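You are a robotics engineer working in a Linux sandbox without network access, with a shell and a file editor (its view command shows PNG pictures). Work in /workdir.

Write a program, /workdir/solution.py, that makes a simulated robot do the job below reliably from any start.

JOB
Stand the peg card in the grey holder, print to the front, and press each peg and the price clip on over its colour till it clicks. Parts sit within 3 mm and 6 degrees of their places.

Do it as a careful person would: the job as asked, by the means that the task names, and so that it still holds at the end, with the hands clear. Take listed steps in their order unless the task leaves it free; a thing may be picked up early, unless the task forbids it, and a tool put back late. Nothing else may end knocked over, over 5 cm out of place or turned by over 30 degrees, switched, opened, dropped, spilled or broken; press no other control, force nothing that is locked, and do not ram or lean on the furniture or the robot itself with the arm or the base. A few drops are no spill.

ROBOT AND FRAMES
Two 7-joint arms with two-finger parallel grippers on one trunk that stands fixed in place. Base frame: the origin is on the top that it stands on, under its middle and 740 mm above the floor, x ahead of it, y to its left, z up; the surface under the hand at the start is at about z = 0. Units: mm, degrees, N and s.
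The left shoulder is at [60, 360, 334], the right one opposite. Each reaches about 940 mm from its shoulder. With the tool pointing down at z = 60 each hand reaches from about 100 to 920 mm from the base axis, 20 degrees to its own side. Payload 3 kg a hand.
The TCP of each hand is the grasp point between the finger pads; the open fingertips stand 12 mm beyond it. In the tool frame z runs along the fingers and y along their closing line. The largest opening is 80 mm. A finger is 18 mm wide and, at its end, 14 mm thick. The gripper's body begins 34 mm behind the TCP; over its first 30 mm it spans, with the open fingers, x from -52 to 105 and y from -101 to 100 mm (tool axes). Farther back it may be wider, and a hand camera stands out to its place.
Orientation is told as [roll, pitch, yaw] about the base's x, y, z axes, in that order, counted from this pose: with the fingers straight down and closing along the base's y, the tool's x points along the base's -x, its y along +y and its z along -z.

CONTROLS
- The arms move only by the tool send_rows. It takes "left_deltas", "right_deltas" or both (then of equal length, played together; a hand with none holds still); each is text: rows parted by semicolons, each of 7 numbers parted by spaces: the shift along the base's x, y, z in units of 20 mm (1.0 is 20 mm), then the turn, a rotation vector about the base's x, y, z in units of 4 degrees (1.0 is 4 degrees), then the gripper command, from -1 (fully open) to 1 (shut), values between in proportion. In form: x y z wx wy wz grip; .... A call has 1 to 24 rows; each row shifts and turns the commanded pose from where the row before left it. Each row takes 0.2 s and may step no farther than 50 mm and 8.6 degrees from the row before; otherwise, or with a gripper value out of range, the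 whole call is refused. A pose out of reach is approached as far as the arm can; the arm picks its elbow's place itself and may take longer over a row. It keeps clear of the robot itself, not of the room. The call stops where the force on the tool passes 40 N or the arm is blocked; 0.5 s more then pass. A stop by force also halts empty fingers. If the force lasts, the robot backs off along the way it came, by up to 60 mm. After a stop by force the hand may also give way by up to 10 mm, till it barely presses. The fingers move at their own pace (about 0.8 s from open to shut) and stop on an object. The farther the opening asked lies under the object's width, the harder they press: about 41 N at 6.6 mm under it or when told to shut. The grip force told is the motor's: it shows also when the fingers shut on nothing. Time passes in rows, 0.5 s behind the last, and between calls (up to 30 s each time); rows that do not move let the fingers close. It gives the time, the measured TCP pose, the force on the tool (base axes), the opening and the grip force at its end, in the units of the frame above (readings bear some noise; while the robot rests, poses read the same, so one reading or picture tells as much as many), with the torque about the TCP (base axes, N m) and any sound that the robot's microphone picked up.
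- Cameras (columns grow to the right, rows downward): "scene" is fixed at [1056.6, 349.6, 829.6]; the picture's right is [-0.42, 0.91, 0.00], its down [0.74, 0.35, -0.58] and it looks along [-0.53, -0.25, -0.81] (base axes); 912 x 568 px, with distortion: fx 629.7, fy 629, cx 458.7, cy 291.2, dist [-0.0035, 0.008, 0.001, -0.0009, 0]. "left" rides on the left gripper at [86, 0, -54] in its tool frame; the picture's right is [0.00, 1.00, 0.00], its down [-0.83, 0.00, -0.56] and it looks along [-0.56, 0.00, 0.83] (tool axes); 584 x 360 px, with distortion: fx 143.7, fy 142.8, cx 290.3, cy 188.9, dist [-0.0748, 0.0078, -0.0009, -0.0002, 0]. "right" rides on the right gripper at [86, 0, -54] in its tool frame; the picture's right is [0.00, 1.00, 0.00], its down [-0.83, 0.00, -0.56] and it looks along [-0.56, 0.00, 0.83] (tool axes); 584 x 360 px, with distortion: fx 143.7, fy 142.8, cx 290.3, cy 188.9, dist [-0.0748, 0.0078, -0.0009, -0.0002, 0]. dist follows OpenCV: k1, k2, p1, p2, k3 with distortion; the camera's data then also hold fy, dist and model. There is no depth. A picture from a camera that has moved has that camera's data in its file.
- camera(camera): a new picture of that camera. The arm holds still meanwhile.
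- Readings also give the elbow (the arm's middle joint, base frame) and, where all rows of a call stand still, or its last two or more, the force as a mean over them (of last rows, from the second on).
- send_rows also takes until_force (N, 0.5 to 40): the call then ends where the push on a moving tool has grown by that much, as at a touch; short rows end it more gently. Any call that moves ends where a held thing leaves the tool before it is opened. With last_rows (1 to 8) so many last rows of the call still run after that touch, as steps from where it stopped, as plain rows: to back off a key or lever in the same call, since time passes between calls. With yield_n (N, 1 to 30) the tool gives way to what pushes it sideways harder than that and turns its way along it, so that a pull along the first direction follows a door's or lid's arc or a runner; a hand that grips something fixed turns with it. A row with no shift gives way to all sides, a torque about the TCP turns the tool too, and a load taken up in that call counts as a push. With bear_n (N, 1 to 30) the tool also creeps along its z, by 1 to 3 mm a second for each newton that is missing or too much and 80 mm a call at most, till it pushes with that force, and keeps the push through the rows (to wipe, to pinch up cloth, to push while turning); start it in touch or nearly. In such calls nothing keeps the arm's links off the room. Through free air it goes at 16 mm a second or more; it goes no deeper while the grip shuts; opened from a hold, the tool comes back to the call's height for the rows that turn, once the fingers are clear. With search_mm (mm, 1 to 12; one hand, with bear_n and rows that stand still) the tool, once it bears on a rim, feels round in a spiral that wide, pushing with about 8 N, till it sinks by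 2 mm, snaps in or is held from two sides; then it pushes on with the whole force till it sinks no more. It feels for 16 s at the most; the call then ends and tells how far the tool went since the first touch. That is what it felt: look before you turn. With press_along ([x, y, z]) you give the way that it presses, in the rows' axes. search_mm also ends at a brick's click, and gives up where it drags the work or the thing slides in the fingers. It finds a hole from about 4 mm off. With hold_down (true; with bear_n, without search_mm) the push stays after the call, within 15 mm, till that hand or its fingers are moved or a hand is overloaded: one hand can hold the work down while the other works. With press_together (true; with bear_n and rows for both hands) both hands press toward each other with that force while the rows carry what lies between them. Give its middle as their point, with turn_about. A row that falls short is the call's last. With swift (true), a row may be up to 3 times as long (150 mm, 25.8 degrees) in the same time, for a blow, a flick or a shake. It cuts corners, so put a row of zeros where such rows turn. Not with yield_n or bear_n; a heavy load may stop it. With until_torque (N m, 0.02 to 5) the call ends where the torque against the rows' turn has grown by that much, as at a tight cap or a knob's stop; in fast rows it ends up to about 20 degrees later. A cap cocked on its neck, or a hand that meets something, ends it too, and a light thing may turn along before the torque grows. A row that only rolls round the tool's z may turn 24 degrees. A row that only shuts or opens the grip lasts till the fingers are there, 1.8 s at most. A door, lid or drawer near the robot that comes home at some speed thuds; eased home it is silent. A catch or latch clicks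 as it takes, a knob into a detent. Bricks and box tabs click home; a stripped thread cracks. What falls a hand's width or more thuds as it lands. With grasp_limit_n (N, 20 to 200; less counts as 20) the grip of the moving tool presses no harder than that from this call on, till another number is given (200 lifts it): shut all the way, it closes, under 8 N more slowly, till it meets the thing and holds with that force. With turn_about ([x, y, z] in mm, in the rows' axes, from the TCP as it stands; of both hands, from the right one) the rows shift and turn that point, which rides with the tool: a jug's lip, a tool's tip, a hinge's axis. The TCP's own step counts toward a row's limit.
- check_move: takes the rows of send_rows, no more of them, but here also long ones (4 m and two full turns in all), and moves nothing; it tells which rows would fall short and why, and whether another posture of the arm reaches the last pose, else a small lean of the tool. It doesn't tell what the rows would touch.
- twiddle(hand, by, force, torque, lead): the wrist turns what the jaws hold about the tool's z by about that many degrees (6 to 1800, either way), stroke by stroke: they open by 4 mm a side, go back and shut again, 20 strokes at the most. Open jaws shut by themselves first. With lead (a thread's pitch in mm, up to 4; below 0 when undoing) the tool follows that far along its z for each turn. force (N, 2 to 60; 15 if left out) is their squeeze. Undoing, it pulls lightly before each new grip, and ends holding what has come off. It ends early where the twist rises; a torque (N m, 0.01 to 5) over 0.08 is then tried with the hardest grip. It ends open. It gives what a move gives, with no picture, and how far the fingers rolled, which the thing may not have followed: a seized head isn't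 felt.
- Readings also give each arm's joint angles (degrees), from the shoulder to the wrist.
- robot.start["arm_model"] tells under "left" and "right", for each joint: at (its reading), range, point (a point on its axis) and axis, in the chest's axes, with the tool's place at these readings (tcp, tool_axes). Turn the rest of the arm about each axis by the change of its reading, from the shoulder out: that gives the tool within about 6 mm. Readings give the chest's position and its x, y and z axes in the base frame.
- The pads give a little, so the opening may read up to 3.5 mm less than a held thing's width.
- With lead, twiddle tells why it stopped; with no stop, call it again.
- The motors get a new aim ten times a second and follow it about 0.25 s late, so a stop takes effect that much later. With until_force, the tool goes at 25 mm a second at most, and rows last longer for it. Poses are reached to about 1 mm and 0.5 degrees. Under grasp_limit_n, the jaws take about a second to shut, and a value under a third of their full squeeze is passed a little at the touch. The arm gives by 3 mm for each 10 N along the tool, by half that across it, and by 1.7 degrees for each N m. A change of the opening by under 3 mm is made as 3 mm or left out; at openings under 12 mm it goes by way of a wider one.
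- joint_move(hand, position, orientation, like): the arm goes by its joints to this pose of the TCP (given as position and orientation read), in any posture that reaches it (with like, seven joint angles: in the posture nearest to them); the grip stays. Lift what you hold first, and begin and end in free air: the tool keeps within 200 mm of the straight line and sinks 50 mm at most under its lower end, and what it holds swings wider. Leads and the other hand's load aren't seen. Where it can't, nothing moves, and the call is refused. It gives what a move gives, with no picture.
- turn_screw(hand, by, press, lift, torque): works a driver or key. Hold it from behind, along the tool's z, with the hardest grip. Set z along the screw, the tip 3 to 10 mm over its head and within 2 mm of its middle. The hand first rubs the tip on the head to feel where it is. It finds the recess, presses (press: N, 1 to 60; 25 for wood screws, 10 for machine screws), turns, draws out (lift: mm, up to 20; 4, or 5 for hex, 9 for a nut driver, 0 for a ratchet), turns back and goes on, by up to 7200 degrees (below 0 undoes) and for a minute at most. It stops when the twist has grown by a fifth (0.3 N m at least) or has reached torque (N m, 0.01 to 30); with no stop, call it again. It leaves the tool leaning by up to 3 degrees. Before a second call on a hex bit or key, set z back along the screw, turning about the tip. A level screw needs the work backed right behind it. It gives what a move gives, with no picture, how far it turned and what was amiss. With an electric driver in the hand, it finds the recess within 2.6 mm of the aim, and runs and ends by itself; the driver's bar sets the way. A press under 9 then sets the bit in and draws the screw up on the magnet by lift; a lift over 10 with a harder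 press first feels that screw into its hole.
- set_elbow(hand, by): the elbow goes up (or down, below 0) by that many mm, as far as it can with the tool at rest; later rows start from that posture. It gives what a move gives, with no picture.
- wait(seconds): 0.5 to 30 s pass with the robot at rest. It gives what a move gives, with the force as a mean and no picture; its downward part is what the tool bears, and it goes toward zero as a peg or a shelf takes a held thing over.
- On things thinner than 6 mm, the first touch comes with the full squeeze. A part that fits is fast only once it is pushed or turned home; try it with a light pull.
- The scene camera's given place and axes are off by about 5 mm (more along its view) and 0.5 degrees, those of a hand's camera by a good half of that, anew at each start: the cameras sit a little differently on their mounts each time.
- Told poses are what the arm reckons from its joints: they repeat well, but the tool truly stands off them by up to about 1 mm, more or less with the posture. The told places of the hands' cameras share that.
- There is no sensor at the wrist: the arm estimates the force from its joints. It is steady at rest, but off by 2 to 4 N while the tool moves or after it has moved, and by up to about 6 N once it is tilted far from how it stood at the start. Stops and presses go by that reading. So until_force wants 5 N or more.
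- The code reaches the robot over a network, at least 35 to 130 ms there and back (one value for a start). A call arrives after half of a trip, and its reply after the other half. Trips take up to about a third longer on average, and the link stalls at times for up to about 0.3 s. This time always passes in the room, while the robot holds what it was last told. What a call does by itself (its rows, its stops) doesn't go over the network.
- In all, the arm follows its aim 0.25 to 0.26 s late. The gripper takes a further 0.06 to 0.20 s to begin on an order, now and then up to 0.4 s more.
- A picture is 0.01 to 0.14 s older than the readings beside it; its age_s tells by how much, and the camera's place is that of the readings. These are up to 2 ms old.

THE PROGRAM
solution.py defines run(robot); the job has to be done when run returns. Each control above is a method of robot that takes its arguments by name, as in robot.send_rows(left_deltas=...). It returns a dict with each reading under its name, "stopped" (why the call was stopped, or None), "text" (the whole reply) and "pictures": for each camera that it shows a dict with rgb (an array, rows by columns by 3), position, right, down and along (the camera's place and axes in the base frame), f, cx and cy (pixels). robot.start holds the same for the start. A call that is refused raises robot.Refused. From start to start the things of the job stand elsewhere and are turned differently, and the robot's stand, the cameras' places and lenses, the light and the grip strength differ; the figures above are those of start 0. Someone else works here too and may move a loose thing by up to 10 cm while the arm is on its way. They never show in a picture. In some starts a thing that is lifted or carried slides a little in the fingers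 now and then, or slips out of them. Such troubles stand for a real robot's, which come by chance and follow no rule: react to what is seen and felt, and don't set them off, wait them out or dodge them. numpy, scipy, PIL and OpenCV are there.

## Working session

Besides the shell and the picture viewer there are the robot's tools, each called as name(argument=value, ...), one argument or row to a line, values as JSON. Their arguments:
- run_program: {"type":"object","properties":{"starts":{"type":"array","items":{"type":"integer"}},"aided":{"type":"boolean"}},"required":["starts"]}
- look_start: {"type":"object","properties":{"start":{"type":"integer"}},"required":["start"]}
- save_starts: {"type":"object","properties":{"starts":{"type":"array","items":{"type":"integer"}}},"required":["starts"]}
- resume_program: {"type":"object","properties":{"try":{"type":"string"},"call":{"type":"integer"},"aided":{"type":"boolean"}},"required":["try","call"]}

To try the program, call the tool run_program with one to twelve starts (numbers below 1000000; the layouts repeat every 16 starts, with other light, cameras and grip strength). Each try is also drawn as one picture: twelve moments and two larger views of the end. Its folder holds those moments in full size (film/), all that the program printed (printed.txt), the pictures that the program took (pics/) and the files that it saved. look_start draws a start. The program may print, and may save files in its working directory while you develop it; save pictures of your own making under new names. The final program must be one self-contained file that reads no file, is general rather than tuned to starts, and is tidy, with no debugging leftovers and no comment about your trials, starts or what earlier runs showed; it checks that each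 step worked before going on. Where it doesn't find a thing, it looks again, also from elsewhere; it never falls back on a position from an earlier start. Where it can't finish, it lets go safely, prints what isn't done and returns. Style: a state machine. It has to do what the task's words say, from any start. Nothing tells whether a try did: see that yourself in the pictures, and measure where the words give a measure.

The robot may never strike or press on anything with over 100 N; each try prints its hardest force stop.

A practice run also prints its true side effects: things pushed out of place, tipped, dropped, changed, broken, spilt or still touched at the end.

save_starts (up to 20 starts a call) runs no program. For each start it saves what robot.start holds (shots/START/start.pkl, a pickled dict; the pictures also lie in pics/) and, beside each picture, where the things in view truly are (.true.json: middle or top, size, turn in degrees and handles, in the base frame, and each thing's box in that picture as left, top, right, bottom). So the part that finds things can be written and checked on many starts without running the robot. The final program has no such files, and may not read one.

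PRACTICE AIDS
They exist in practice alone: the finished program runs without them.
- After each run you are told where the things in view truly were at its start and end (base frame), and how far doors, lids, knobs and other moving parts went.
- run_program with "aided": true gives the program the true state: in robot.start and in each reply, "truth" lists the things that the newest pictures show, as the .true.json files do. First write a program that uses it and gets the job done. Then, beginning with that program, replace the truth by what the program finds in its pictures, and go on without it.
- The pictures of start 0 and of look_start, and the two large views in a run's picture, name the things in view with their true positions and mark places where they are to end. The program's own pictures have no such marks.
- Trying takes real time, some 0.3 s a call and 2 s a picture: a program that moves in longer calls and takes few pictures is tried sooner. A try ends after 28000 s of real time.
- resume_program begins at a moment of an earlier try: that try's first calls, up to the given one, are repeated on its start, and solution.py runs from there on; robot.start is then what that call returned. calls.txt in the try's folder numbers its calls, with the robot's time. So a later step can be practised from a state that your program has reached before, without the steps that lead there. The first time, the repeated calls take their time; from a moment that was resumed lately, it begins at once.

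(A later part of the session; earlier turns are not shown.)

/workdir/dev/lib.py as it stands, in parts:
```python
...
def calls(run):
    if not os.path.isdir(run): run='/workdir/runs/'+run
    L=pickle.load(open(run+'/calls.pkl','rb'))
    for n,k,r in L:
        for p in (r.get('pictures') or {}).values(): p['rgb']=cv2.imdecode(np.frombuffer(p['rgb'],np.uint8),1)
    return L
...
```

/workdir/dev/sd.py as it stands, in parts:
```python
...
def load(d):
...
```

run_program(
  starts=[51,53,1611,1613,3214],
  aided=true,
)

```text
start 51: the program ran to its end; ended at 1666 s after 1091 calls; force stops 0; side effects: none; picture: runs/027_start51/film.png
truly, at the start (base frame, mm): peg card middle [466.0, -2.0, 65.0], turned 10.0 degrees; red peg middle [481.0, -215.0, 46.0], turned -9.0 degrees; yellow peg middle [303.0, -187.0, 46.0], turned -9.0 degrees; green peg middle [774.0, -193.0, 46.0], turned 5.0 degrees; blue peg middle [702.0, -199.0, 46.0], turned 5.0 degrees; red peg middle [810.0, -189.0, 46.0], turned 5.0 degrees; yellow peg middle [410.0, -204.0, 46.0], turned -9.0 degrees; green peg middle [338.0, -192.0, 46.0], turned -9.0 degrees; blue peg middle [666.0, -203.0, 46.0], turned 5.0 degrees; red peg middle [738.0, -196.0, 46.0], turned 5.0 degrees; yellow peg middle [374.0, -198.0, 46.0], turned -9.0 degrees; green peg middle [845.0, -186.0, 46.0], turned 5.0 degrees; blue peg middle [445.0, -209.0, 46.0], turned -9.0 degrees; price clip middle [812.0, -4.0, 38.0], turned 32.0 degrees; peg rail middle [392.0, -201.0, 15.0], turned -9.0 degrees; leaflet middle [517.0, 275.0, 133.0], turned 20.0 degrees
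truly, at the end (base frame, mm): peg card middle [551.0, -100.0, 63.0], turned 0.0 degrees; red peg middle [500.0, -100.0, 109.0], turned 0.0 degrees; yellow peg middle [438.0, -100.0, 109.0], turned 0.0 degrees; green peg middle [543.0, -100.0, 109.0], turned 0.0 degrees; blue peg middle [648.0, -100.0, 109.0], turned 1.0 degrees; red peg middle [416.0, -100.0, 109.0], turned 1.0 degrees; yellow peg middle [606.0, -100.0, 109.0], turned 0.0 degrees; green peg middle [460.0, -100.0, 109.0], turned 0.0 degrees; blue peg middle [564.0, -100.0, 109.0], turned 179.0 degrees; red peg middle [584.0, -100.0, 109.0], turned -1.0 degrees; yellow peg middle [522.0, -100.0, 109.0], turned 2.0 degrees; green peg middle [626.0, -100.0, 109.0], turned 0.0 degrees; blue peg middle [480.0, -100.0, 109.0], turned 0.0 degrees; price clip middle [679.0, -100.0, 117.0], turned 0.0 degrees; leaflet middle [517.0, 275.0, 133.0], turned 20.0 degrees
slide_on: dropped
slide_on: dropped
pick_up: the fingers do not get down to the blue peg
slide_on: dropped
set_down: the right hand did not arrive: stopped in row 19 (right hand): the arm was blocked (forearm on something outside); the commanded pose is now the measured one
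slide_on: dropped
slide_on: dropped
pick_up: the fingers do not get down to the blue peg

start 53: the program ran to its end; ended at 1975 s after 1328 calls; force stops 0; side effects: none; picture: runs/027_start53/film.png
truly, at the start (base frame, mm): peg card middle [577.0, 29.0, 65.0], turned 6.0 degrees; red peg middle [382.0, -250.0, 46.0], turned -12.0 degrees; yellow peg middle [206.0, -211.0, 46.0], turned -12.0 degrees; green peg middle [712.0, -263.0, 46.0], turned -21.0 degrees; blue peg middle [645.0, -237.0, 46.0], turned -21.0 degrees; red peg middle [746.0, -276.0, 46.0], turned -21.0 degrees; yellow peg middle [311.0, -234.0, 46.0], turned -12.0 degrees; green peg middle [241.0, -219.0, 46.0], turned -12.0 degrees; blue peg middle [612.0, -224.0, 46.0], turned -21.0 degrees; red peg middle [679.0, -250.0, 46.0], turned -21.0 degrees; yellow peg middle [276.0, -227.0, 46.0], turned -12.0 degrees; green peg middle [780.0, -289.0, 46.0], turned -21.0 degrees; blue peg middle [346.0, -242.0, 46.0], turned -12.0 degrees; price clip middle [732.0, -129.0, 38.0], turned -28.0 degrees; leaflet middle [536.0, 201.0, 133.0], turned 2.0 degrees; card rest middle [577.0, 29.0, 14.0], turned 6.0 degrees
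truly, at the end (base frame, mm): peg card middle [501.0, -50.0, 63.0], turned 0.0 degrees; red peg middle [534.0, -50.0, 109.0], turned 0.0 degrees; yellow peg middle [556.0, -50.0, 109.0], turned 0.0 degrees; green peg middle [409.0, -50.0, 109.0], turned 1.0 degrees; blue peg middle [515.0, -50.0, 110.0], turned 1.0 degrees; red peg middle [451.0, -50.0, 109.0], turned 1.0 degrees; yellow peg middle [388.0, -50.0, 109.0], turned 0.0 degrees; green peg middle [577.0, -50.0, 109.0], turned 0.0 degrees; blue peg middle [430.0, -50.0, 109.0], turned 0.0 degrees; red peg middle [368.0, -50.0, 109.0], turned 0.0 degrees; yellow peg middle [472.0, -50.0, 109.0], turned 0.0 degrees; green peg middle [494.0, -50.0, 109.0], turned 0.0 degrees; blue peg middle [599.0, -50.0, 109.0], turned 0.0 degrees; price clip middle [714.0, -59.0, 5.0], turned 146.0 degrees; leaflet middle [536.0, 201.0, 133.0], turned 2.0 degrees
stand_card: the card does not go into the holder
slide_on: dropped
slide_on: dropped
slide_on: dropped
slide_on: dropped
slide_on: dropped
examine: no orange part is in sight
examine: no orange part is in sight
examine: no orange part is in sight
examine: no orange part is in sight
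Not done: no orange part sits clicked and straight over bar 13.

start 1611: the program ran to its end; ended at 1372 s after 1071 calls; force stops 0; side effects: none; picture: runs/027_start1611/film.png
truly, at the start (base frame, mm): peg card middle [531.0, 68.0, 65.0], turned -18.0 degrees; red peg middle [429.0, -166.0, 46.0], turned -17.0 degrees; yellow peg middle [257.0, -114.0, 46.0], turned -17.0 degrees; green peg middle [709.0, -179.0, 46.0], turned -9.0 degrees; blue peg middle [638.0, -168.0, 46.0], turned -9.0 degrees; red peg middle [744.0, -184.0, 46.0], turned -9.0 degrees; yellow peg middle [360.0, -145.0, 46.0], turned -17.0 degrees; green peg middle [291.0, -125.0, 46.0], turned -17.0 degrees; blue peg middle [602.0, -163.0, 46.0], turned -9.0 degrees; red peg middle [673.0, -173.0, 46.0], turned -9.0 degrees; yellow peg middle [326.0, -135.0, 46.0], turned -17.0 degrees; green peg middle [780.0, -189.0, 46.0], turned -9.0 degrees; blue peg middle [395.0, -156.0, 46.0], turned -17.0 degrees; price clip middle [742.0, -48.0, 38.0], turned 18.0 degrees; leaflet middle [615.0, 289.0, 133.0], turned -2.0 degrees; card rest middle [531.0, 68.0, 14.0], turned -18.0 degrees
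truly, at the end (base frame, mm): peg card middle [499.0, -50.0, 63.0], turned 0.0 degrees; red peg middle [365.0, -49.0, 109.0], turned 0.0 degrees; yellow peg middle [386.0, -49.0, 109.0], turned 0.0 degrees; green peg middle [408.0, -49.0, 109.0], turned 0.0 degrees; blue peg middle [512.0, -49.0, 109.0], turned 0.0 degrees; red peg middle [533.0, -49.0, 109.0], turned -1.0 degrees; yellow peg middle [471.0, -49.0, 109.0], turned 0.0 degrees; green peg middle [575.0, -49.0, 110.0], turned 0.0 degrees; blue peg middle [429.0, -49.0, 109.0], turned 0.0 degrees; red peg middle [450.0, -49.0, 109.0], turned 0.0 degrees; yellow peg middle [550.0, -49.0, 113.0], turned 0.0 degrees; green peg middle [492.0, -49.0, 109.0], turned 0.0 degrees; blue peg middle [562.0, -49.0, 114.0], turned 0.0 degrees; price clip middle [627.0, -49.0, 117.0], turned 0.0 degrees; leaflet middle [615.0, 289.0, 133.0], turned -2.0 degrees
slide_on: dropped
examine: no yellow part is in sight
slide_on: dropped
slide_on: dropped
slide_on: dropped
slide_on: the blue peg does not slide on
slide_on: the blue peg does not slide on
slide_on: the blue peg does not slide on
slide_on: dropped
regrip: the blue peg is not on the card
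examine: no blue part is in sight
examine: no blue part is in sight
Not done: no yellow part sits clicked and straight over bar 10.
Not done: no blue part sits clicked and straight over bar 12.

start 1613: the program ran to its end; ended at 1327 s after 948 calls; force stops 0; side effects: none; picture: runs/027_start1613/film.png
truly, at the start (base frame, mm): peg card middle [496.0, 49.0, 65.0], turned -4.0 degrees; red peg middle [459.0, -199.0, 46.0], turned 36.0 degrees; yellow peg middle [313.0, -304.0, 46.0], turned 36.0 degrees; green peg middle [813.0, -163.0, 46.0], turned 27.0 degrees; blue peg middle [748.0, -195.0, 46.0], turned 27.0 degrees; red peg middle [845.0, -146.0, 46.0], turned 27.0 degrees; yellow peg middle [401.0, -241.0, 46.0], turned 36.0 degrees; green peg middle [342.0, -283.0, 46.0], turned 36.0 degrees; blue peg middle [716.0, -211.0, 46.0], turned 27.0 degrees; red peg middle [780.0, -179.0, 46.0], turned 27.0 degrees; yellow peg middle [372.0, -262.0, 46.0], turned 36.0 degrees; green peg middle [877.0, -130.0, 46.0], turned 27.0 degrees; blue peg middle [430.0, -220.0, 46.0], turned 36.0 degrees; price clip middle [767.0, 30.0, 38.0], turned -15.0 degrees; peg rail middle [386.0, -252.0, 15.0], turned 36.0 degrees; leaflet middle [531.0, 279.0, 133.0], turned -19.0 degrees
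truly, at the end (base frame, mm): peg card middle [551.0, -50.0, 63.0], turned 0.0 degrees; red peg middle [417.0, -50.0, 109.0], turned 0.0 degrees; yellow peg middle [606.0, -50.0, 109.0], turned 180.0 degrees; green peg middle [544.0, -50.0, 109.0], turned 0.0 degrees; blue peg middle [479.0, -50.0, 109.0], turned 0.0 degrees; red peg middle [585.0, -50.0, 109.0], turned 0.0 degrees; yellow peg middle [438.0, -50.0, 109.0], turned 0.0 degrees; green peg middle [458.0, -50.0, 109.0], turned -1.0 degrees; blue peg middle [648.0, -50.0, 109.0], turned 0.0 degrees; red peg middle [502.0, -50.0, 109.0], turned 0.0 degrees; yellow peg middle [523.0, -50.0, 109.0], turned 0.0 degrees; green peg middle [627.0, -50.0, 109.0], turned 0.0 degrees; blue peg middle [564.0, -50.0, 109.0], turned 0.0 degrees; price clip middle [679.0, -50.0, 117.0], turned 0.0 degrees; leaflet middle [531.0, 279.0, 133.0], turned -19.0 degrees
slide_on: dropped
examine: no yellow part is in sight
examine: no yellow part is in sight
slide_on: dropped
slide_on: dropped
slide_on: dropped
pick_up: the green peg is out of reach
slide_on: dropped

start 3214: the program ran to its end; ended at 1347 s after 1002 calls; force stops 0; side effects: none; picture: runs/027_start3214/film.png
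truly, at the start (base frame, mm): peg card middle [600.0, -18.0, 65.0], turned -176.0 degrees; red peg middle [619.0, 160.0, 46.0], turned -151.0 degrees; yellow peg middle [777.0, 246.0, 46.0], turned -151.0 degrees; green peg middle [240.0, 236.0, 46.0], turned 142.0 degrees; blue peg middle [297.0, 192.0, 46.0], turned 142.0 degrees; red peg middle [211.0, 258.0, 46.0], turned 142.0 degrees; yellow peg middle [682.0, 194.0, 46.0], turned -151.0 degrees; green peg middle [746.0, 229.0, 46.0], turned -151.0 degrees; blue peg middle [325.0, 170.0, 46.0], turned 142.0 degrees; red peg middle [268.0, 214.0, 46.0], turned 142.0 degrees; yellow peg middle [714.0, 212.0, 46.0], turned -151.0 degrees; green peg middle [183.0, 280.0, 46.0], turned 142.0 degrees; blue peg middle [651.0, 177.0, 46.0], turned -151.0 degrees; price clip middle [229.0, 78.0, 38.0], turned 171.0 degrees; card rest middle [600.0, -18.0, 14.0], turned -176.0 degrees; peg rail middle [698.0, 203.0, 15.0], turned -151.0 degrees
truly, at the end (base frame, mm): peg card middle [501.0, 50.0, 63.0], turned 180.0 degrees; red peg middle [466.0, 51.0, 109.0], turned -180.0 degrees; yellow peg middle [445.0, 51.0, 110.0], turned -179.0 degrees; green peg middle [593.0, 51.0, 109.0], turned -180.0 degrees; blue peg middle [573.0, 51.0, 109.0], turned -179.0 degrees; red peg middle [550.0, 51.0, 109.0], turned 180.0 degrees; yellow peg middle [613.0, 51.0, 109.0], turned -180.0 degrees; green peg middle [509.0, 51.0, 109.0], turned -179.0 degrees; blue peg middle [404.0, 51.0, 109.0], turned 180.0 degrees; red peg middle [634.0, 51.0, 109.0], turned -179.0 degrees; yellow peg middle [530.0, 51.0, 109.0], turned -179.0 degrees; green peg middle [425.0, 51.0, 109.0], turned -180.0 degrees; blue peg middle [487.0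, 50.0, 109.0], turned -180.0 degrees; price clip middle [373.0, 51.0, 117.0], turned 0.0 degrees; leaflet middle [373.0, -209.0, 133.0], turned 173.0 degrees
slide_on: dropped
examine: no yellow part is in sight
take_part: the fingers do not get down to the yellow peg
pick_up: the yellow peg is out of reach
slide_on: dropped
slide_on: dropped
regrip: the blue peg is out of reach
slide_on: dropped
slide_on: dropped
pick_up: the fingers do not get down to the price clip
```

```bash
cd /workdir && cat > dev/story.py <<'E'
"""story.py RUN : compact stray story with truth"""
import sys,re,pickle,numpy as np,glob
for run in sorted(glob.glob('/workdir/runs/%s*'%sys.argv[1])):
    L=pickle.load(open(run+'/calls.pkl','rb')); c=0; print('\n==',run[14:],end='')
    for l in open(run+'/notes.txt'):
        if l.startswith('  #'): c=int(l.split()[0][1:])
        v=[float(x) for x in re.findall(r'-?\d+\.\d*',l)]
        if l.startswith('DROP') and 'card' not in l: print('\n#%d %s:'%(c,l.strip()[5:]),end='')
        elif l.startswith('stray'): print(' #%d %s%.2f(%d,%d,%d|%.1f,%.1f,%.1f)'%(c,l[6],*v[:7]),end='')
        elif l.startswith('loose'): print(' g%d'%v[-1],end='')
        elif l.startswith('TROUBLE') and 'dropped' not in l: print(' !#%d %s'%(c,l.strip()[8:38]),end='')
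E
python dev/story.py 027
```

```text
== 027_start1611
#122 yellow peg 5 11: #172 y0.60(351,-143,35|-0.9,0.3,-0.1) #182 y0.42(589,-154,10|0.1,1.0,0.1) #191 y0.61(613,47,-4|0.6,0.1,0.8) !#191 no yellow part is in sight
#292 red peg 14 14: #342 r0.95(457,-49,113|-0.5,0.0,0.9)
#458 blue peg 3 12:
#587 green peg 14 15: #637 g0.96(569,-49,132|-0.2,0.0,1.0) !#675 the blue peg does not slide on !#682 the blue peg does not slide on !#689 the blue peg does not slide on
#761 price clip 5 10: !#970 the blue peg is not on the car !#1006 no blue part is in sight !#1042 no blue part is in sight
== 027_start1613
#111 yellow peg 8 15: #162 y0.52(394,-291,29|0.5,-0.6,-0.6) #171 y0.38(584,35,21|-0.7,0.0,0.7) #181 y0.39(374,-267,19|-0.6,0.8,0.0) #190 y0.47(809,-148,7|0.8,0.4,-0.3) !#190 no yellow part is in sight #261 y0.46(394,-292,18|-0.5,0.6,0.6) #270 y0.36(796,-151,12|0.9,0.4,-0.3) #280 y0.47(376,-285,16|0.8,-0.6,-0.2) #289 y0.52(568,59,12|1.0,-0.2,0.2) !#289 no yellow part is in sight
#362 red peg 14 15: #412 r0.94(506,-49,113|-0.5,0.0,0.9) #508 y0.97(403,-306,13|0.8,-0.5,-0.2) g85 #530 y0.98(629,-186,34|0.0,0.0,1.0)
#563 blue peg 13 13: #613 b0.96(593,-49,117|0.9,-0.0,0.5) g35 #634 b0.97(681,-281,34|-0.0,0.0,1.0)
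#719 green peg 5 14: #769 g0.99(913,-218,6|-0.9,0.4,-0.0)
#807 price clip 3 10: #868 g0.96(913,-218,6|-0.9,0.4,0.0) g194 #890 g0.94(613,-275,6|1.0,0.1,-0.0) g82 #910 g0.99(681,-280,33|0.0,-0.0,1.0)
== 027_start3214
#111 yellow peg 7 14: #161 y0.40(715,198,28|0.9,0.3,-0.3) #171 y0.51(557,10,7|0.1,-0.2,1.0) #180 y0.36(543,10,-11|0.2,-0.1,1.0) #190 y0.32(257,219,29|0.8,-0.6,0.0) !#190 no yellow part is in sight !#212 the fingers do not get down to #257 y0.31(721,202,28|0.8,0.4,-0.3) #267 y0.51(554,8,10|0.1,0.2,-1.0) #276 y0.87(527,4,4|1.0,0.1,0.1)
#377 red peg 15 16: #427 r0.98(555,49,132|0.2,-0.0,1.0) g4 #448 r0.97(480,280,33|-0.0,-0.0,1.0) #476 y0.96(736,181,33|0.0,0.0,1.0)
#583 blue peg 13 13: #633 b0.89(480,49,111|0.4,0.0,0.9) !#639 the blue peg is out of reach
#720 green peg 6 17: #772 g1.00(347,285,33|0.0,0.0,1.0)
#829 price clip 3 11: #880 o0.99(186,146,5|-0.0,-1.0,0.1) g77 !#884 the fingers do not get down to #911 o0.98(186,146,6|-0.0,-1.0,0.1) g80 #936 o0.99(430,279,25|-0.0,-0.0,1.0)
== 027_start51
#112 yellow peg 0 11:
#217 red peg 0 14: #266 b0.99(611,-211,7|-1.0,-0.1,-0.0) g208 #289 b0.93(565,-277,6|1.0,0.1,-0.0) g96 #314 b0.99(380,-279,34|0.0,0.0,1.0) #342 b0.93(674,-201,33|-0.9,-0.1,0.5) g559 !#346 the fingers do not get down to
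#456 blue peg 35 40: #507 b1.00(541,-200,9|-0.2,1.0,0.0) g201 #527 b1.00(661,-292,9|-0.9,0.4,0.0) g224 #550 b0.94(511,-291,8|0.9,-0.3,0.0) g74 !#558 the right hand did not arrive: #576 b0.98(581,-278,34|0.0,0.0,1.0) #606 r0.99(707,-198,33|-0.9,-0.1,0.5) g418 #628 r1.00(661,-292,6|0.9,-0.4,-0.0) g84 #650 r0.95(679,-279,34|0.0,-0.0,1.0)
#750 green peg 4 13:
#809 price clip 9 11: #859 o0.92(678,-100,118|0.0,0.0,1.0) #887 b0.99(674,-201,33|-0.9,-0.1,0.5) g538 #908 b0.94(584,-320,7|0.1,-1.0,-0.0) g210 #929 b0.90(563,-274,6|1.0,0.2,-0.0) g186 !#933 the fingers do not get down to #960 b0.90(563,-274,6|1.0,0.2,-0.0) g196 #982 b0.95(462,-291,8|0.9,-0.3,-0.0) g511 #1005 b0.91(379,-278,7|0.9,-0.3,-0.0) g518 #1031 b0.90(510,-292,7|0.9,-0.3,0.0) g83 #1053 b0.98(381,-279,34|-0.0,-0.0,1.0)
== 027_start53 !#61 the card does not go into the 
#114 yellow peg 8 12: #164 y0.95(373,-112,7|-0.1,1.0,-0.0) g402 #187 y0.99(461,-290,7|0.9,-0.3,-0.0) g91 #211 y0.98(480,-231,34|0.0,-0.0,1.0)
#292 red peg 10 13: #342 r0.99(403,-169,7|-0.5,-0.9,-0.0) g231 #364 r0.99(502,-305,6|0.6,-0.8,-0.0) g77 #387 r1.00(530,-281,35|-0.0,-0.0,1.0)
#475 blue peg 1 14:
#579 green peg 9 15: #629 g0.96(377,-140,6|-1.0,0.1,-0.0) g519 #653 g0.87(513,-272,7|1.0,0.2,-0.0) g514 #674 g0.86(512,-226,6|1.0,0.2,0.0) g515 #695 g0.87(514,-276,7|1.0,0.2,0.0) g515 #717 g0.86(512,-224,6|1.0,0.3,0.0) g515 #738 g0.88(514,-272,7|1.0,0.2,0.0) g514 #759 g0.86(513,-226,6|0.9,0.3,0.0) g515 #782 g0.87(513,-271,7|1.0,0.2,-0.0) g514 #805 g0.88(515,-227,7|1.0,0.3,-0.0) g200 #827 g0.88(513,-274,7|1.0,0.2,-0.0) g518 #848 g0.86(513,-225,7|1.0,0.2,-0.0) g197 #871 g0.82(514,-272,7|1.0,0.2,-0.0) g518 #892 g0.90(513,-225,6|1.0,0.3,0.0) g515 #914 g0.88(513,-275,7|1.0,0.2,-0.0) g514 #936 g0.88(512,-223,7|1.0,0.3,-0.0) g201 #958 g0.85(514,-273,7|1.0,0.2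,0.0) g518 #980 g0.88(512,-221,7|1.0,0.3,-0.0) g195 #1002 g0.82(513,-273,7|1.0,0.2,-0.0) g518 #1024 g0.93(489,-265,6|0.3,-1.0,-0.0) g76 #1046 g0.98(679,-185,34|0.0,-0.0,1.0)
#1110 price clip 2 11: #1161 o0.63(717,-56,5|-0.6,-0.8,0.1) !#1161 no orange part is in sight #1207 o0.68(717,-56,6|-0.6,-0.8,0.1) !#1207 no orange part is in sight #1253 o0.70(715,-59,10|-0.6,-0.8,0.0) !#1253 no orange part is in sight #1299 o0.73(715,-58,9|-0.6,-0.8,0.0) !#1299 no orange part is in sight
```

```bash
cd /workdir && ls && wc -l src/*.py && cat dev/build.sh && cat src/10_base.py src/20_shapes.py src/30_pictures.py
```

```text
dev
pics
runs
shots
solution.py
src
start0
  110 src/10_base.py
  193 src/20_shapes.py
  212 src/30_pictures.py
   90 src/40_survey.py
  263 src/45_scene.py
  193 src/50_arm.py
  162 src/60_planner.py
  565 src/70_job.py
 1788 total
#!/bin/bash
# build.sh final | dev [extra files]
cd /workdir
if [ "$1" = final ]; then cat src/[1-9]*.py | grep -vE '^\s*note\(|# DEV$' > solution.py
else shift; cat src/[1-9]*.py "$@" dev/tap.py > solution.py; fi
python -m py_compile solution.py && wc -l solution.py; rm -rf __pycache__
"""Stand the peg card in its holder, then press the pegs and the price clip on.

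Units are mm, degrees and N. Poses are 4 x 4 matrices in the base frame. A hand's
frame lies at its TCP and equals the base's axes when the fingers point straight down
and close along y: its z runs back along the fingers, and the camera sits on its -x side.
A thing's frame lies at the middle of its foot, with x along the card or rail.
"""
import itertools
from collections import Counter, namedtuple
from contextlib import suppress
from copy import copy
from dataclasses import dataclass, replace
from functools import cached_property, lru_cache

import cv2
import numpy as np
from scipy import ndimage
from scipy.spatial import KDTree
from scipy.spatial.transform import Rotation


# ---------------------------------------------------------------- poses

def pose(place=(0, 0, 0), yaw=0.0, pitch=0.0, roll=0.0):
    T = np.eye(4)
    T[:3, :3] = Rotation.from_euler('xyz', [roll, pitch, yaw], degrees=True).as_matrix()
    T[:3, 3] = place
    return T


def shift(x=0.0, y=0.0, z=0.0):
    T = np.eye(4)
    T[:3, 3] = x, y, z
    return T


def from_twist(twist):
    T = shift(*twist[:3])
    T[:3, :3] = Rotation.from_rotvec(twist[3:], degrees=True).as_matrix()
    return T


def to_twist(T):
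    return np.r_[T[:3, 3], Rotation.from_matrix(T[:3, :3]).as_rotvec(degrees=True)]


def inverse(T):
    return np.linalg.inv(T)


def apply(T, points):
    return np.asarray(points) @ T[:3, :3].T + T[:3, 3]


def yaw_of(T):
    return np.degrees(np.arctan2(T[1, 0], T[0, 0]))


def tilt_of(T):
    return np.degrees(np.arccos(np.clip(T[2, 2], -1, 1)))


def upright(T):
    return pose(T[:3, 3], yaw_of(T))


def facing_like(T, other):
    """The pose, turned half round if that makes it face the way the other does."""
    return T @ pose(yaw=180 * (T[:3, 0] @ other[:3, 0] < 0))


def raised(T, height):
    return shift(z=height) @ T


def at_height(T, z):
    return raised(T, z - T[2, 3])


def wrap(angle, period=360):
    return (angle + period / 2) % period - period / 2


def distance(A, B):
    return np.linalg.norm(A[:3, 3] - B[:3, 3])


def unit(vectors):
    return vectors / (np.linalg.norm(vectors, axis=-1, keepdims=True) + 1e-9)


def ramp(value, zero, one):
    return np.clip((value - zero) / (one - zero), 0, 1)


def evenly(a, b, step):
    return np.linspace(a, b, int(np.ceil(np.linalg.norm(b - a) / step)) + 1)


def corners(boxes):
    return np.array([corner for box in boxes for corner in itertools.product(*box)])


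def box_points(box, step):
    """Points on the faces of a box that is given as three (low, high) pairs."""
    axes = [evenly(low, high, step) for low, high in box]
    grid = np.stack(np.meshgrid(*axes), -1).reshape(-1, 3)
    return grid[np.isclose(grid[:, :, None], np.array(box)).any((1, 2))]


# ---------------------------------------------------------------- shapes of the things

PEG_COLOURS = ('red', 'yellow', 'green', 'blue')
CLIP_COLOUR = 'orange'
BAR_PLACES = [-133.9 + 21 * i for i in range(12)] + [128.0]
CARD_EDGE = 105.0       # height of the card's top edge between its teeth
HOLDER_FLOOR = 8.0
REST_FLOOR = 10.0
RAIL_FLOOR = 12.0
LEAFLET_SLOPE = 0.51    # mm back for each mm up

# Weights of red, green and blue whose sum drops when an edge is crossed outward.
TONES = {
    'red': (1, -1, 0), 'yellow': (.5, .5, -1), 'green': (-.8, 1, -.6), 'blue': (-1, 0, 1),
    'orange': (1, 0, -1), 'wood': (1, -1, 0), 'grey': (.5, -1, .5), 'light': (.3, .4, .3),
    'paper': (1, -.7, .3), 'navy': (-.6, -.4, 0), 'red bar': (0, -.6, -.4), 'yellow bar': (0, 0, -1),
    'green bar': (-.5, 0, -.5), 'blue bar': (-.7, -.3, 0), 'orange bar': (0, -.2, -.8),
    'dark': (-.3, -.4, -.3),
}


class Shape:
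    """Convex solids, and points along the edges by which a camera can place them."""

    def __init__(self, step):
        self.step = step
        self.lines, self.planes, self.cloud = [], [], []

    def edge(self, a, b, faces, outward, tone, outline=False):
        """An outline shows where just one of its two faces does; a mark where the first does."""
        self.lines.append((a, b, faces[0], faces[-1], outward, TONES[tone], [outline] * 3))

    def prism(self, span, profile, tone=None):
        """A convex (y, z) profile drawn out along x."""
        corners = np.c_[np.zeros(len(profile)), profile]
        following = np.roll(corners, -1, 0)
        normals = unit(np.cross(following - corners, (1, 0, 0)))
        normals *= np.sign(normals[0] @ (corners[0] - corners.mean(0)))
        ends = [(np.array([x, 0., 0.]), np.array([side, 0., 0.]))
                for x, side in zip(sorted(span), (-1, 1))]
        planes = [np.r_[n, -n @ p] for p, n in [*zip(corners, normals), *ends]]
        self.planes.append(planes + planes[:1] * (8 - len(planes)))
        rim = np.vstack([evenly(a, b, max(self.step, 6)) for a, b in zip(corners, following)])
        self.cloud += [rim + x for x in evenly(ends[0][0], ends[1][0], max(self.step, 6))]
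        if tone is None:
            return
        for a, b, face, before in zip(corners, following, normals, np.roll(normals, 1, 0)):
            self.edge(a + ends[0][0], a + ends[1][0], (before, face), before + face, tone, True)
            for x, end in ends:
                self.edge(a + x, b + x, (end, face), end + face, tone, True)

    def box(self, x, y, z, tone=None):
        self.prism(x, [(y[0], z[0]), (y[1], z[0]), (y[1], z[1]), (y[0], z[1])], tone)

    def finish(self):
        lines = np.array(self.lines, float)
        lengths = np.linalg.norm(lines[:, 1] - lines[:, 0], axis=1)
        counts = np.round(lengths / self.step - .2).astype(int)
        parts = np.concatenate([(np.arange(n) + .75) / (n + .5) for n in counts])
        a, b, self.face, self.other_face, self.outward, self.tone, outline = \
            np.repeat(lines, counts, 0).transpose(1, 0, 2)
        self.points = a + parts[:, None] * (b - a)
        self.tangent = unit(b - a)
        self.outline = outline[:, 0] > 0
        self.planes = np.array(self.planes)
        self.cloud = np.unique(np.vstack(self.cloud), axis=0)
        self.bounds = np.c_[self.cloud.min(0), self.cloud.max(0)]
        return self


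def card_shape(bar_colours):
    shape, y, front = Shape(7), -1.5, [(0, -1, 0)]
    for x, colour in zip(BAR_PLACES, bar_colours):
        half, tone = 12.6 if colour == CLIP_COLOUR else 6.5, colour + ' bar'
        for side, z in ((-1, 55), (1, 103.2)):
            shape.edge((x + side * half, y, 57), (x + side * half, y, 101), front, (side, 0, 0), tone)
            shape.edge((x - half + 2, y, z), (x + half - 2, y, z), front, (0, 0, side), tone)
    for side, z in ((-1, 23.8), (1, 51.3)):
        shape.edge((-148, y, z), (148, y, z), front, (0, 0, side), 'navy')
    shape.box((-150, 150), (-1.5, 1.5), (0, CARD_EDGE), 'light')
    for x in [place - 10.5 for place in BAR_PLACES[:-1]] + [109.5, 146]:
        shape.box((x - 3, x + 3), (-1.5, 1.5), (CARD_EDGE, 110))
    return shape.finish()


def holder_shape():
    shape, top = Shape(5), 29.5
    shape.box((-161.4, 161.4), (-21.6, 21.6), (0, HOLDER_FLOOR), 'grey')
    for s in (-1, 1):
        shape.box((s * 161.4, s * 183.7), (-11.7, 11.7), (0, 3.2), 'grey')
        shape.box((-151, 151), (s * 4.1, s * 13.7), (HOLDER_FLOOR, top), 'grey')
        shape.box((s * 153.4, s * 159.9), (-13.7, 13.7), (HOLDER_FLOOR, top), 'grey')
        for y, seen_from, way in ((4.1, (0, 0, 1), -1), (13.7, (0, s * .93, .37), 1)):
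            shape.edge((-150, s * y, top), (150, s * y, top), [seen_from], (0, s * way, 0), 'light')
        for x, seen_from, way in ((153.4, (-s * .7, 0, .7), -1), (159.9, (s, 0, 0), 1)):
            shape.edge((s * x, -13, top), (s * x, 13, top), [seen_from], (s * way, 0, 0), 'light')
    return shape.finish()


def slot_depth(colour):
    return 22.0 if colour == CLIP_COLOUR else 38.0


@lru_cache(None)
def part_shape(colour):
    """A peg or, in its colour, the price clip: a head on two legs."""
    shape = Shape(3)
    if colour == CLIP_COLOUR:
        span, head = (-11.75, 11.75), [(5.2, 22), (5.1, 51.6)]
        leg = [(4.2, 0), (5.3, 0), (5.2, 22), (2, 22), (2, 6)]
    else:
        span, head = (-5.75, 5.75), [(7, 38.5), (8.15, 61.5), (6, 67.5)]
        leg = [(4.8, 0.4), (6.4, 0.4), (8.1, 27), (7, 38.5), (2, 38.5), (2, 8)]
    shape.prism(span, head + [(-y, z) for y, z in reversed(head)], colour)
    for side in (-1, 1):
        shape.prism(span, [(side * y, z) for y, z in leg], colour)
    return shape.finish()


def rail_shape(length):
    shape = Shape(6)
    shape.box((-length / 2, length / 2), (-26, 26), (0, RAIL_FLOOR), 'wood')
    shape.box((-length / 2 + 4, length / 2 - 4), (-1.2, 1.2), (RAIL_FLOOR, 30))
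    return shape.finish()


def rest_shape():
    shape = Shape(6)
    shape.box((-100, 100), (-26, 26), (0, REST_FLOOR), 'wood')
    for x, y in itertools.product((-1, 1), repeat=2):
        shape.box((x * 56, x * 94), (y * 2, y * 16), (REST_FLOOR, 28))
    return shape.finish()


def leaflet_shape():
    shape = Shape(10)
    shape.prism((-210, 210), [(0, 0), (2, 0), (265 * LEAFLET_SLOPE + 2, 265), (265 * LEAFLET_SLOPE, 265)], 'paper')
    return shape.finish()


def pads_shape(opening):
    """The black pads of the fingers, as the camera on their own hand sees them."""
    shape, near = Shape(1.5), [(-1, 0, 0)]
    for side in (-1, 1):
        inner, outer = side * (opening / 2 + 2.5), side * (opening / 2 + 9.05)
        shape.box((-9, 9), (inner, outer), (-9, 5.45))
        shape.edge((-9, inner, -9), (-9, outer, -9), near, (0, 0, -1), 'dark')
        shape.edge((9, inner, 5.45), (9, outer, 5.45), near, (0, 0, 1), 'dark')
        shape.edge((-9, outer, -8), (-9, outer, 5), near, (0, side, 0), 'dark')
    return shape.finish()


def hand_boxes(opening):
    """Boxes round the fingers, the body, the camera with its clamp, and the wrist."""
    inner = opening / 2
    fingers = [((-half, half), sorted((side * inner, side * (inner + thick))), z)
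               for side in (-1, 1)
               for half, thick, z in ((9, 14, (-12, 9)), (10, 21, (9, 20)), (11, 28, (20, 34)))]
    return np.array(fingers + [((-32, 32), (-102, 102), (34, 100)), ((30, 52), (-25, 25), (45, 100)),
                               ((-96, -30), (-25, 25), (46.5, 115)), ((-107, -96), (-25, 25), (58, 115)),
                               ((-55, 55), (-55, 55), (100, 250))])


class Thing:
    def __init__(self, name, shape, T, colour=None):
        self.name, self.shape, self.T, self.colour = name, shape, T, colour
        self.riders = ()        # things that sit on it and move with it

    @property
    def cloud(self):
        return apply(self.T, self.shape.cloud)

    @property
    def middle(self):
        return self.T @ shift(*self.shape.bounds.mean(1))

    def move_to(self, T):
        for rider in self.riders:
            rider.T = T @ inverse(self.T) @ rider.T
        self.T = T

    def first_hit(self, eye, points):
        """The share of the way from the eye to each point at which the thing is met."""
        back, planes = inverse(self.T), self.shape.planes
        eye, points = apply(back, eye), apply(back, points)
        rate = planes[..., :3] @ (points - eye).T
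        rate[np.abs(rate) < 1e-9] = 1e-9
        share = -(planes[..., :3] @ eye + planes[..., 3])[..., None] / rate
        enter = np.where(rate < 0, share, 0).max(1)
        leave = np.where(rate > 0, share, np.inf).min(1)
        return np.where(enter < leave, enter, np.inf).min(0)


# ---------------------------------------------------------------- pictures

TABLE_COLOUR = np.array([122., 148., 120.])     # each picture is balanced to make the top this
MOUNT_ERROR = np.array([3, 3, 4, .3, .3, .3])
POSE_ERROR = np.array([.3, .3, .3, .05, .05, .05])
ON_TABLE = (20, 20, 0, 0, 0, 10)                # play of a thing that stands on a known level
NEARLY_KNOWN = (2, 2, 0, 0, 0, 1)

# Points on edges, how their pixels change across the edge as they move, the offsets
# found there in pixels, how many pixels were searched, and a weight for each.
Edges = namedtuple('Edges', 'points gradient offset searched weight')


def told_pose(data):
    u, _, vt = np.linalg.svd(np.array([data['right'], data['down'], data['along']]).T)
    T = shift(*data['position'])
    T[:3, :3] = u @ vt
    return T


class Picture:
    """A picture with its lens. mount is the camera's error, shared by all its pictures."""

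    def __init__(self, data, mount, hand=None, opening=0.0):
        self.data, self.mount, self.hand, self.opening = data, mount, hand, opening
        self.told = told_pose(data)
        self.slack = np.zeros(6)
        self.free = np.ones(data['rgb'].shape[:2], np.float32)
        self.mask(apply(hand, box_points(box + [-1, 1], 12)) for box in hand_boxes(opening)[:7] if hand is not None)
        self.rgb = data['rgb'].astype(np.float32)
        self.balance()

    def mask(self, clouds):
        """Leave out the pixels that these convex clouds of points cover."""
        free = self.free.copy()
        for cloud in clouds:
            cv2.fillConvexPoly(free, cv2.convexHull(self.project(cloud).round().astype(np.int32)), 0)
        self.free = cv2.erode(free, np.ones((5, 5)), borderValue=0)
        return self

    def without(self, things):
        return copy(self).mask(thing.cloud for thing in things)

    def balance(self):
        pixels = self.project(box_points(((60, 900), (-390, 390), (0, 0)), 15))
        colours = self.read(self.rgb, pixels)[self.shows(pixels)]
        red, _, blue = colours.T / (colours[:, 1] + 1)
        top = colours[(red + blue > 1.2) & (red + blue < 1.82) & (np.abs(red - blue) < .42)]
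        if len(top) > 30:
            self.rgb *= (TABLE_COLOUR / np.median(top, 0)).astype(np.float32)

    @property
    def T(self):
        return self.told @ from_twist(self.mount + self.slack)

    @property
    def pads(self):
        """The pads go with the camera wherever the arm truly is, so they tell its mount alone."""
        return Thing('pads', pads_shape(self.opening), self.T @ inverse(self.told @ from_twist(self.mount)) @ self.hand)

    def project(self, points):
        data, local = self.data, apply(inverse(self.T), points)
        depth = np.maximum(local[..., 2], .2 * np.hypot(local[..., 0], local[..., 1]) + 1e-6)
        x, y = local[..., 0] / depth, local[..., 1] / depth
        k1, k2, p1, p2, k3 = data.get('dist', np.zeros(5))
        r2 = x * x + y * y
        gain = 1 + r2 * (k1 + r2 * (k2 + r2 * k3))
        u = data['f'] * (x * gain + 2 * p1 * x * y + p2 * (r2 + 2 * x * x))
        v = data.get('fy', data['f']) * (y * gain + p1 * (r2 + 2 * y * y) + 2 * p2 * x * y)
        return np.stack([u + data['cx'] - .5, v + data['cy'] - .5], -1)

    @staticmethod
    def read(image, pixels, method=cv2.INTER_LINEAR):
        grid = pixels.astype(np.float32).reshape(-1, pixels.shape[-2], 2)
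        return cv2.remap(image, grid, None, method).reshape(pixels.shape[:-1] + image.shape[2:])

    def shows(self, pixels):
        return self.read(self.free, pixels) > .9

    @cached_property
    def colours(self):
        """For each colour's name, how much (0 to 1) each pixel is of that colour."""
        h, s, v = cv2.split(cv2.cvtColor(self.rgb / 255, cv2.COLOR_RGB2HSV))
        green = 1 - self.rgb[..., ::2].mean(2) / (self.rgb[..., 1] + 1)

        def hue(middle, half, soft):
            return ramp(np.abs(wrap(h - middle)), half + soft, half - soft)

        vivid = ramp(s * v, .45, .56)
        return {
            'red': hue(2, 15, 3) * ramp(s, .35, .5),
            'yellow': hue(54, 13, 2) * ramp(s, .45, .6),
            'green': hue(125, 35, 10) * ramp(s, .33, .47),
            'blue': hue(215, 20, 6) * ramp(s, .3, .45),
            'orange': hue(27, 9, 2) * np.maximum(vivid, ramp(s, .86, .94) * ramp(v, .35, .45)),
            'wood': hue(33, 11, 4) * ramp(s, .28, .42) * (1 - vivid),
            'grey': ramp(green, .13, .07) * ramp(s, .35, .22) * ramp(v, .58, .48),
            'white': ramp(green, .13, .08) * ramp(s, .32, .22) * ramp(v, .45, .6),
            'table': hue(118, 35, 10) * ramp(green, .09, .13) * ramp(s, .47, .33),
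        }

    def edges(self, thing, others, reach, on_hand=False):
        """Where the thing's edges truly lie, up to reach mm from where its pose puts them."""
        shape, R, eye = thing.shape, thing.T[:3, :3], self.T[:3, 3]
        points = apply(thing.T, shape.points)
        view, tangent = unit(eye - points), shape.tangent @ R.T
        facing, other = np.sum(shape.face @ R.T * view, 1), np.sum(shape.other_face @ R.T * view, 1)
        keep = np.where(shape.outline, facing * other < 0, facing > .15) & (np.abs(np.sum(tangent * view, 1)) < .97)
        keep = np.flatnonzero(keep & (self.shows(self.project(points)) | on_hand))
        points, tangent = points[keep], tangent[keep]
        out = unit(np.cross(tangent, view[keep]))
        out *= np.sign(np.sum(out * (shape.outward[keep] @ R.T), 1))[:, None]
        nearly = 1 - 1 / np.linalg.norm(eye - points, axis=1)
        seen = thing.first_hit(eye, points) > nearly
        seen &= ~shape.outline[keep] | np.isinf(thing.first_hit(eye, points + .7 * out))
        for cover, side in itertools.product(others, (-1.5, 1.5)):
            if cover is not thing:
                seen &= cover.first_hit(eye, points + side * out) > nearly
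        if seen.sum() < 3:
            return None
        points, tangent, out, tone = points[seen], tangent[seen], out[seen], shape.tone[keep][seen]

        pixels, *moved = self.project(points + np.r_[np.zeros((1, 3)), np.eye(3) / 10][:, None])
        rates = np.stack(moved - pixels, -1) * 10
        along = np.einsum('nij,nj->ni', rates, tangent)
        density, along = np.linalg.norm(along, axis=1) * shape.step, unit(along)
        across = along[:, ::-1] * [1, -1]
        scale = np.einsum('ni,nij,nj->n', across, rates, out)
        across *= np.sign(scale)[:, None]
        searched = np.clip(reach * np.abs(scale), 1.5, 12)
        steps = np.linspace(-1, 1, 25)
        offsets = searched[:, None] * steps
        drop = 0
        for side, aside in itertools.product((-1, 1), (-1, 0, 1)):
            at = (pixels + aside * along)[:, None] + (offsets + .8 * side)[..., None] * across[:, None]
            drop = drop - side / 3 * np.einsum('nkc,nc->nk', self.read(self.rgb, at, cv2.INTER_CUBIC), tone)
        drop *= self.shows(pixels[:, None] + offsets[..., None] * across[:, None]) | on_hand
        peak = (drop[:, 1:-1] >= drop[:, :-2]) & (drop[:, 1:-1] > drop[:, 2:])
        score = np.where(peak, drop[:, 1:-1] * np.exp(-.7 * steps[1:-1] ** 2), 0)
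        rows, best = np.arange(len(score)), score.argmax(1) + 1
        before, top, after = (drop[rows, best + k] for k in (-1, 0, 1))
        between = (before - after) / np.minimum(before - 2 * top + after, -1e-6) / 2
        found = score.max(1) > 4
        offset = np.where(found, offsets[rows, best] + between * searched / 12, searched)
        weight = found * top ** 2 / (top ** 2 + 15 ** 2) * np.minimum(1, density / 2.5)
        return Edges(points, np.einsum('ni,nij->nj', across, rates), offset, searched, weight)


def twist_rates(T, points, gradient):
    local = gradient @ T[:3, :3]
    return np.hstack([local, np.radians(np.cross(apply(inverse(T), points), local))])


def add_edges(equations, found, frames):
    """Add edges to normal equations in the twists of some frames, given as (number, pose, sign)."""
    points, gradient, offset, searched, weight = found
    rates = np.hstack([sign * twist_rates(T, points, gradient) for _, T, sign in frames])
    columns = [6 * number + i for number, _, _ in frames for i in range(6)]
    weight = 4 * weight / (1 + (offset / (.3 * searched)) ** 2)
    equations[np.ix_(columns, columns + [-1])] += (rates.T * weight) @ np.c_[rates, offset]


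def fit(pictures, play, others=(), reaches=(6, 4, 2.5, 1.5, 1.5), calibrate=False, pivot=np.eye(4)):
    """Move things until their edges lie on those in the pictures.

    play tells for each thing how far it may shift along and turn about the axes of the
    pivot, which is a pose in the thing's frame. With calibrate, the mount of the camera
    that took the pictures is corrected too. Gives for each thing the share of its visible
    edge points that found their edge.
    """
    things = list(play)
    pieces = [(i, thing, piece) for i, thing in enumerate(things) for piece in (thing, *thing.riders)]
    others, mount = {*others, *things}, len(things)
    first = [thing.T @ pivot for thing in things]
    spread = [*play.values(), MOUNT_ERROR * calibrate] + [POSE_ERROR * (len(pictures) > 1)] * len(pictures)
    stiffness = np.maximum(np.concatenate(spread), 1e-4) ** -2.
    for reach in reaches:
        state = np.concatenate([to_twist(inverse(T) @ thing.T @ pivot) for T, thing in zip(first, things)]
                               + [pictures[0].mount * calibrate] + [p.slack for p in pictures])
        equations = np.c_[np.diag(stiffness), -stiffness * state]
        hits = {thing: [] for thing in things}
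        for k, picture in enumerate(pictures):
            camera = [(mount, picture.T, -1), (mount + 1 + k, picture.T, -1)]
            if calibrate and (found := picture.edges(picture.pads, (), min(reach, 6), on_hand=True)):
                add_edges(equations, found, camera[:1])
            for i, thing, piece in pieces:
                if found := picture.edges(piece, others, reach):
                    add_edges(equations, found, [(i, thing.T @ pivot, 1)] + camera)
                    hits[thing].extend((np.abs(found.offset) < 1) & (found.weight > 0))
        steps = np.linalg.solve(equations[:, :-1], equations[:, -1]).reshape(-1, 6)
        for thing, step in zip(things, steps):
            thing.move_to(thing.T @ pivot @ from_twist(step) @ inverse(pivot))
        pictures[0].mount += steps[mount] * calibrate
        for picture, step in zip(pictures, steps[mount + 1:]):
            picture.slack += step
    return {thing: np.sum(found) / max(len(found), 8) for thing, found in hits.items()}


def best_fit(pictures, thing, guesses, play, others, reaches, enough=.88, pivot=np.eye(4)):
    """Fit the thing from one guess after another, and keep the best. Gives its share of edges."""
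    best, best_T = 0.0, thing.T
    for guess in guesses:
        thing.move_to(guess)
        seen = fit(pictures, {thing: play}, others, reaches, pivot=pivot)[thing]
        if seen > best:
            best, best_T = seen, thing.T
        if best > enough:
            break
    thing.move_to(best_T)
    return best
```

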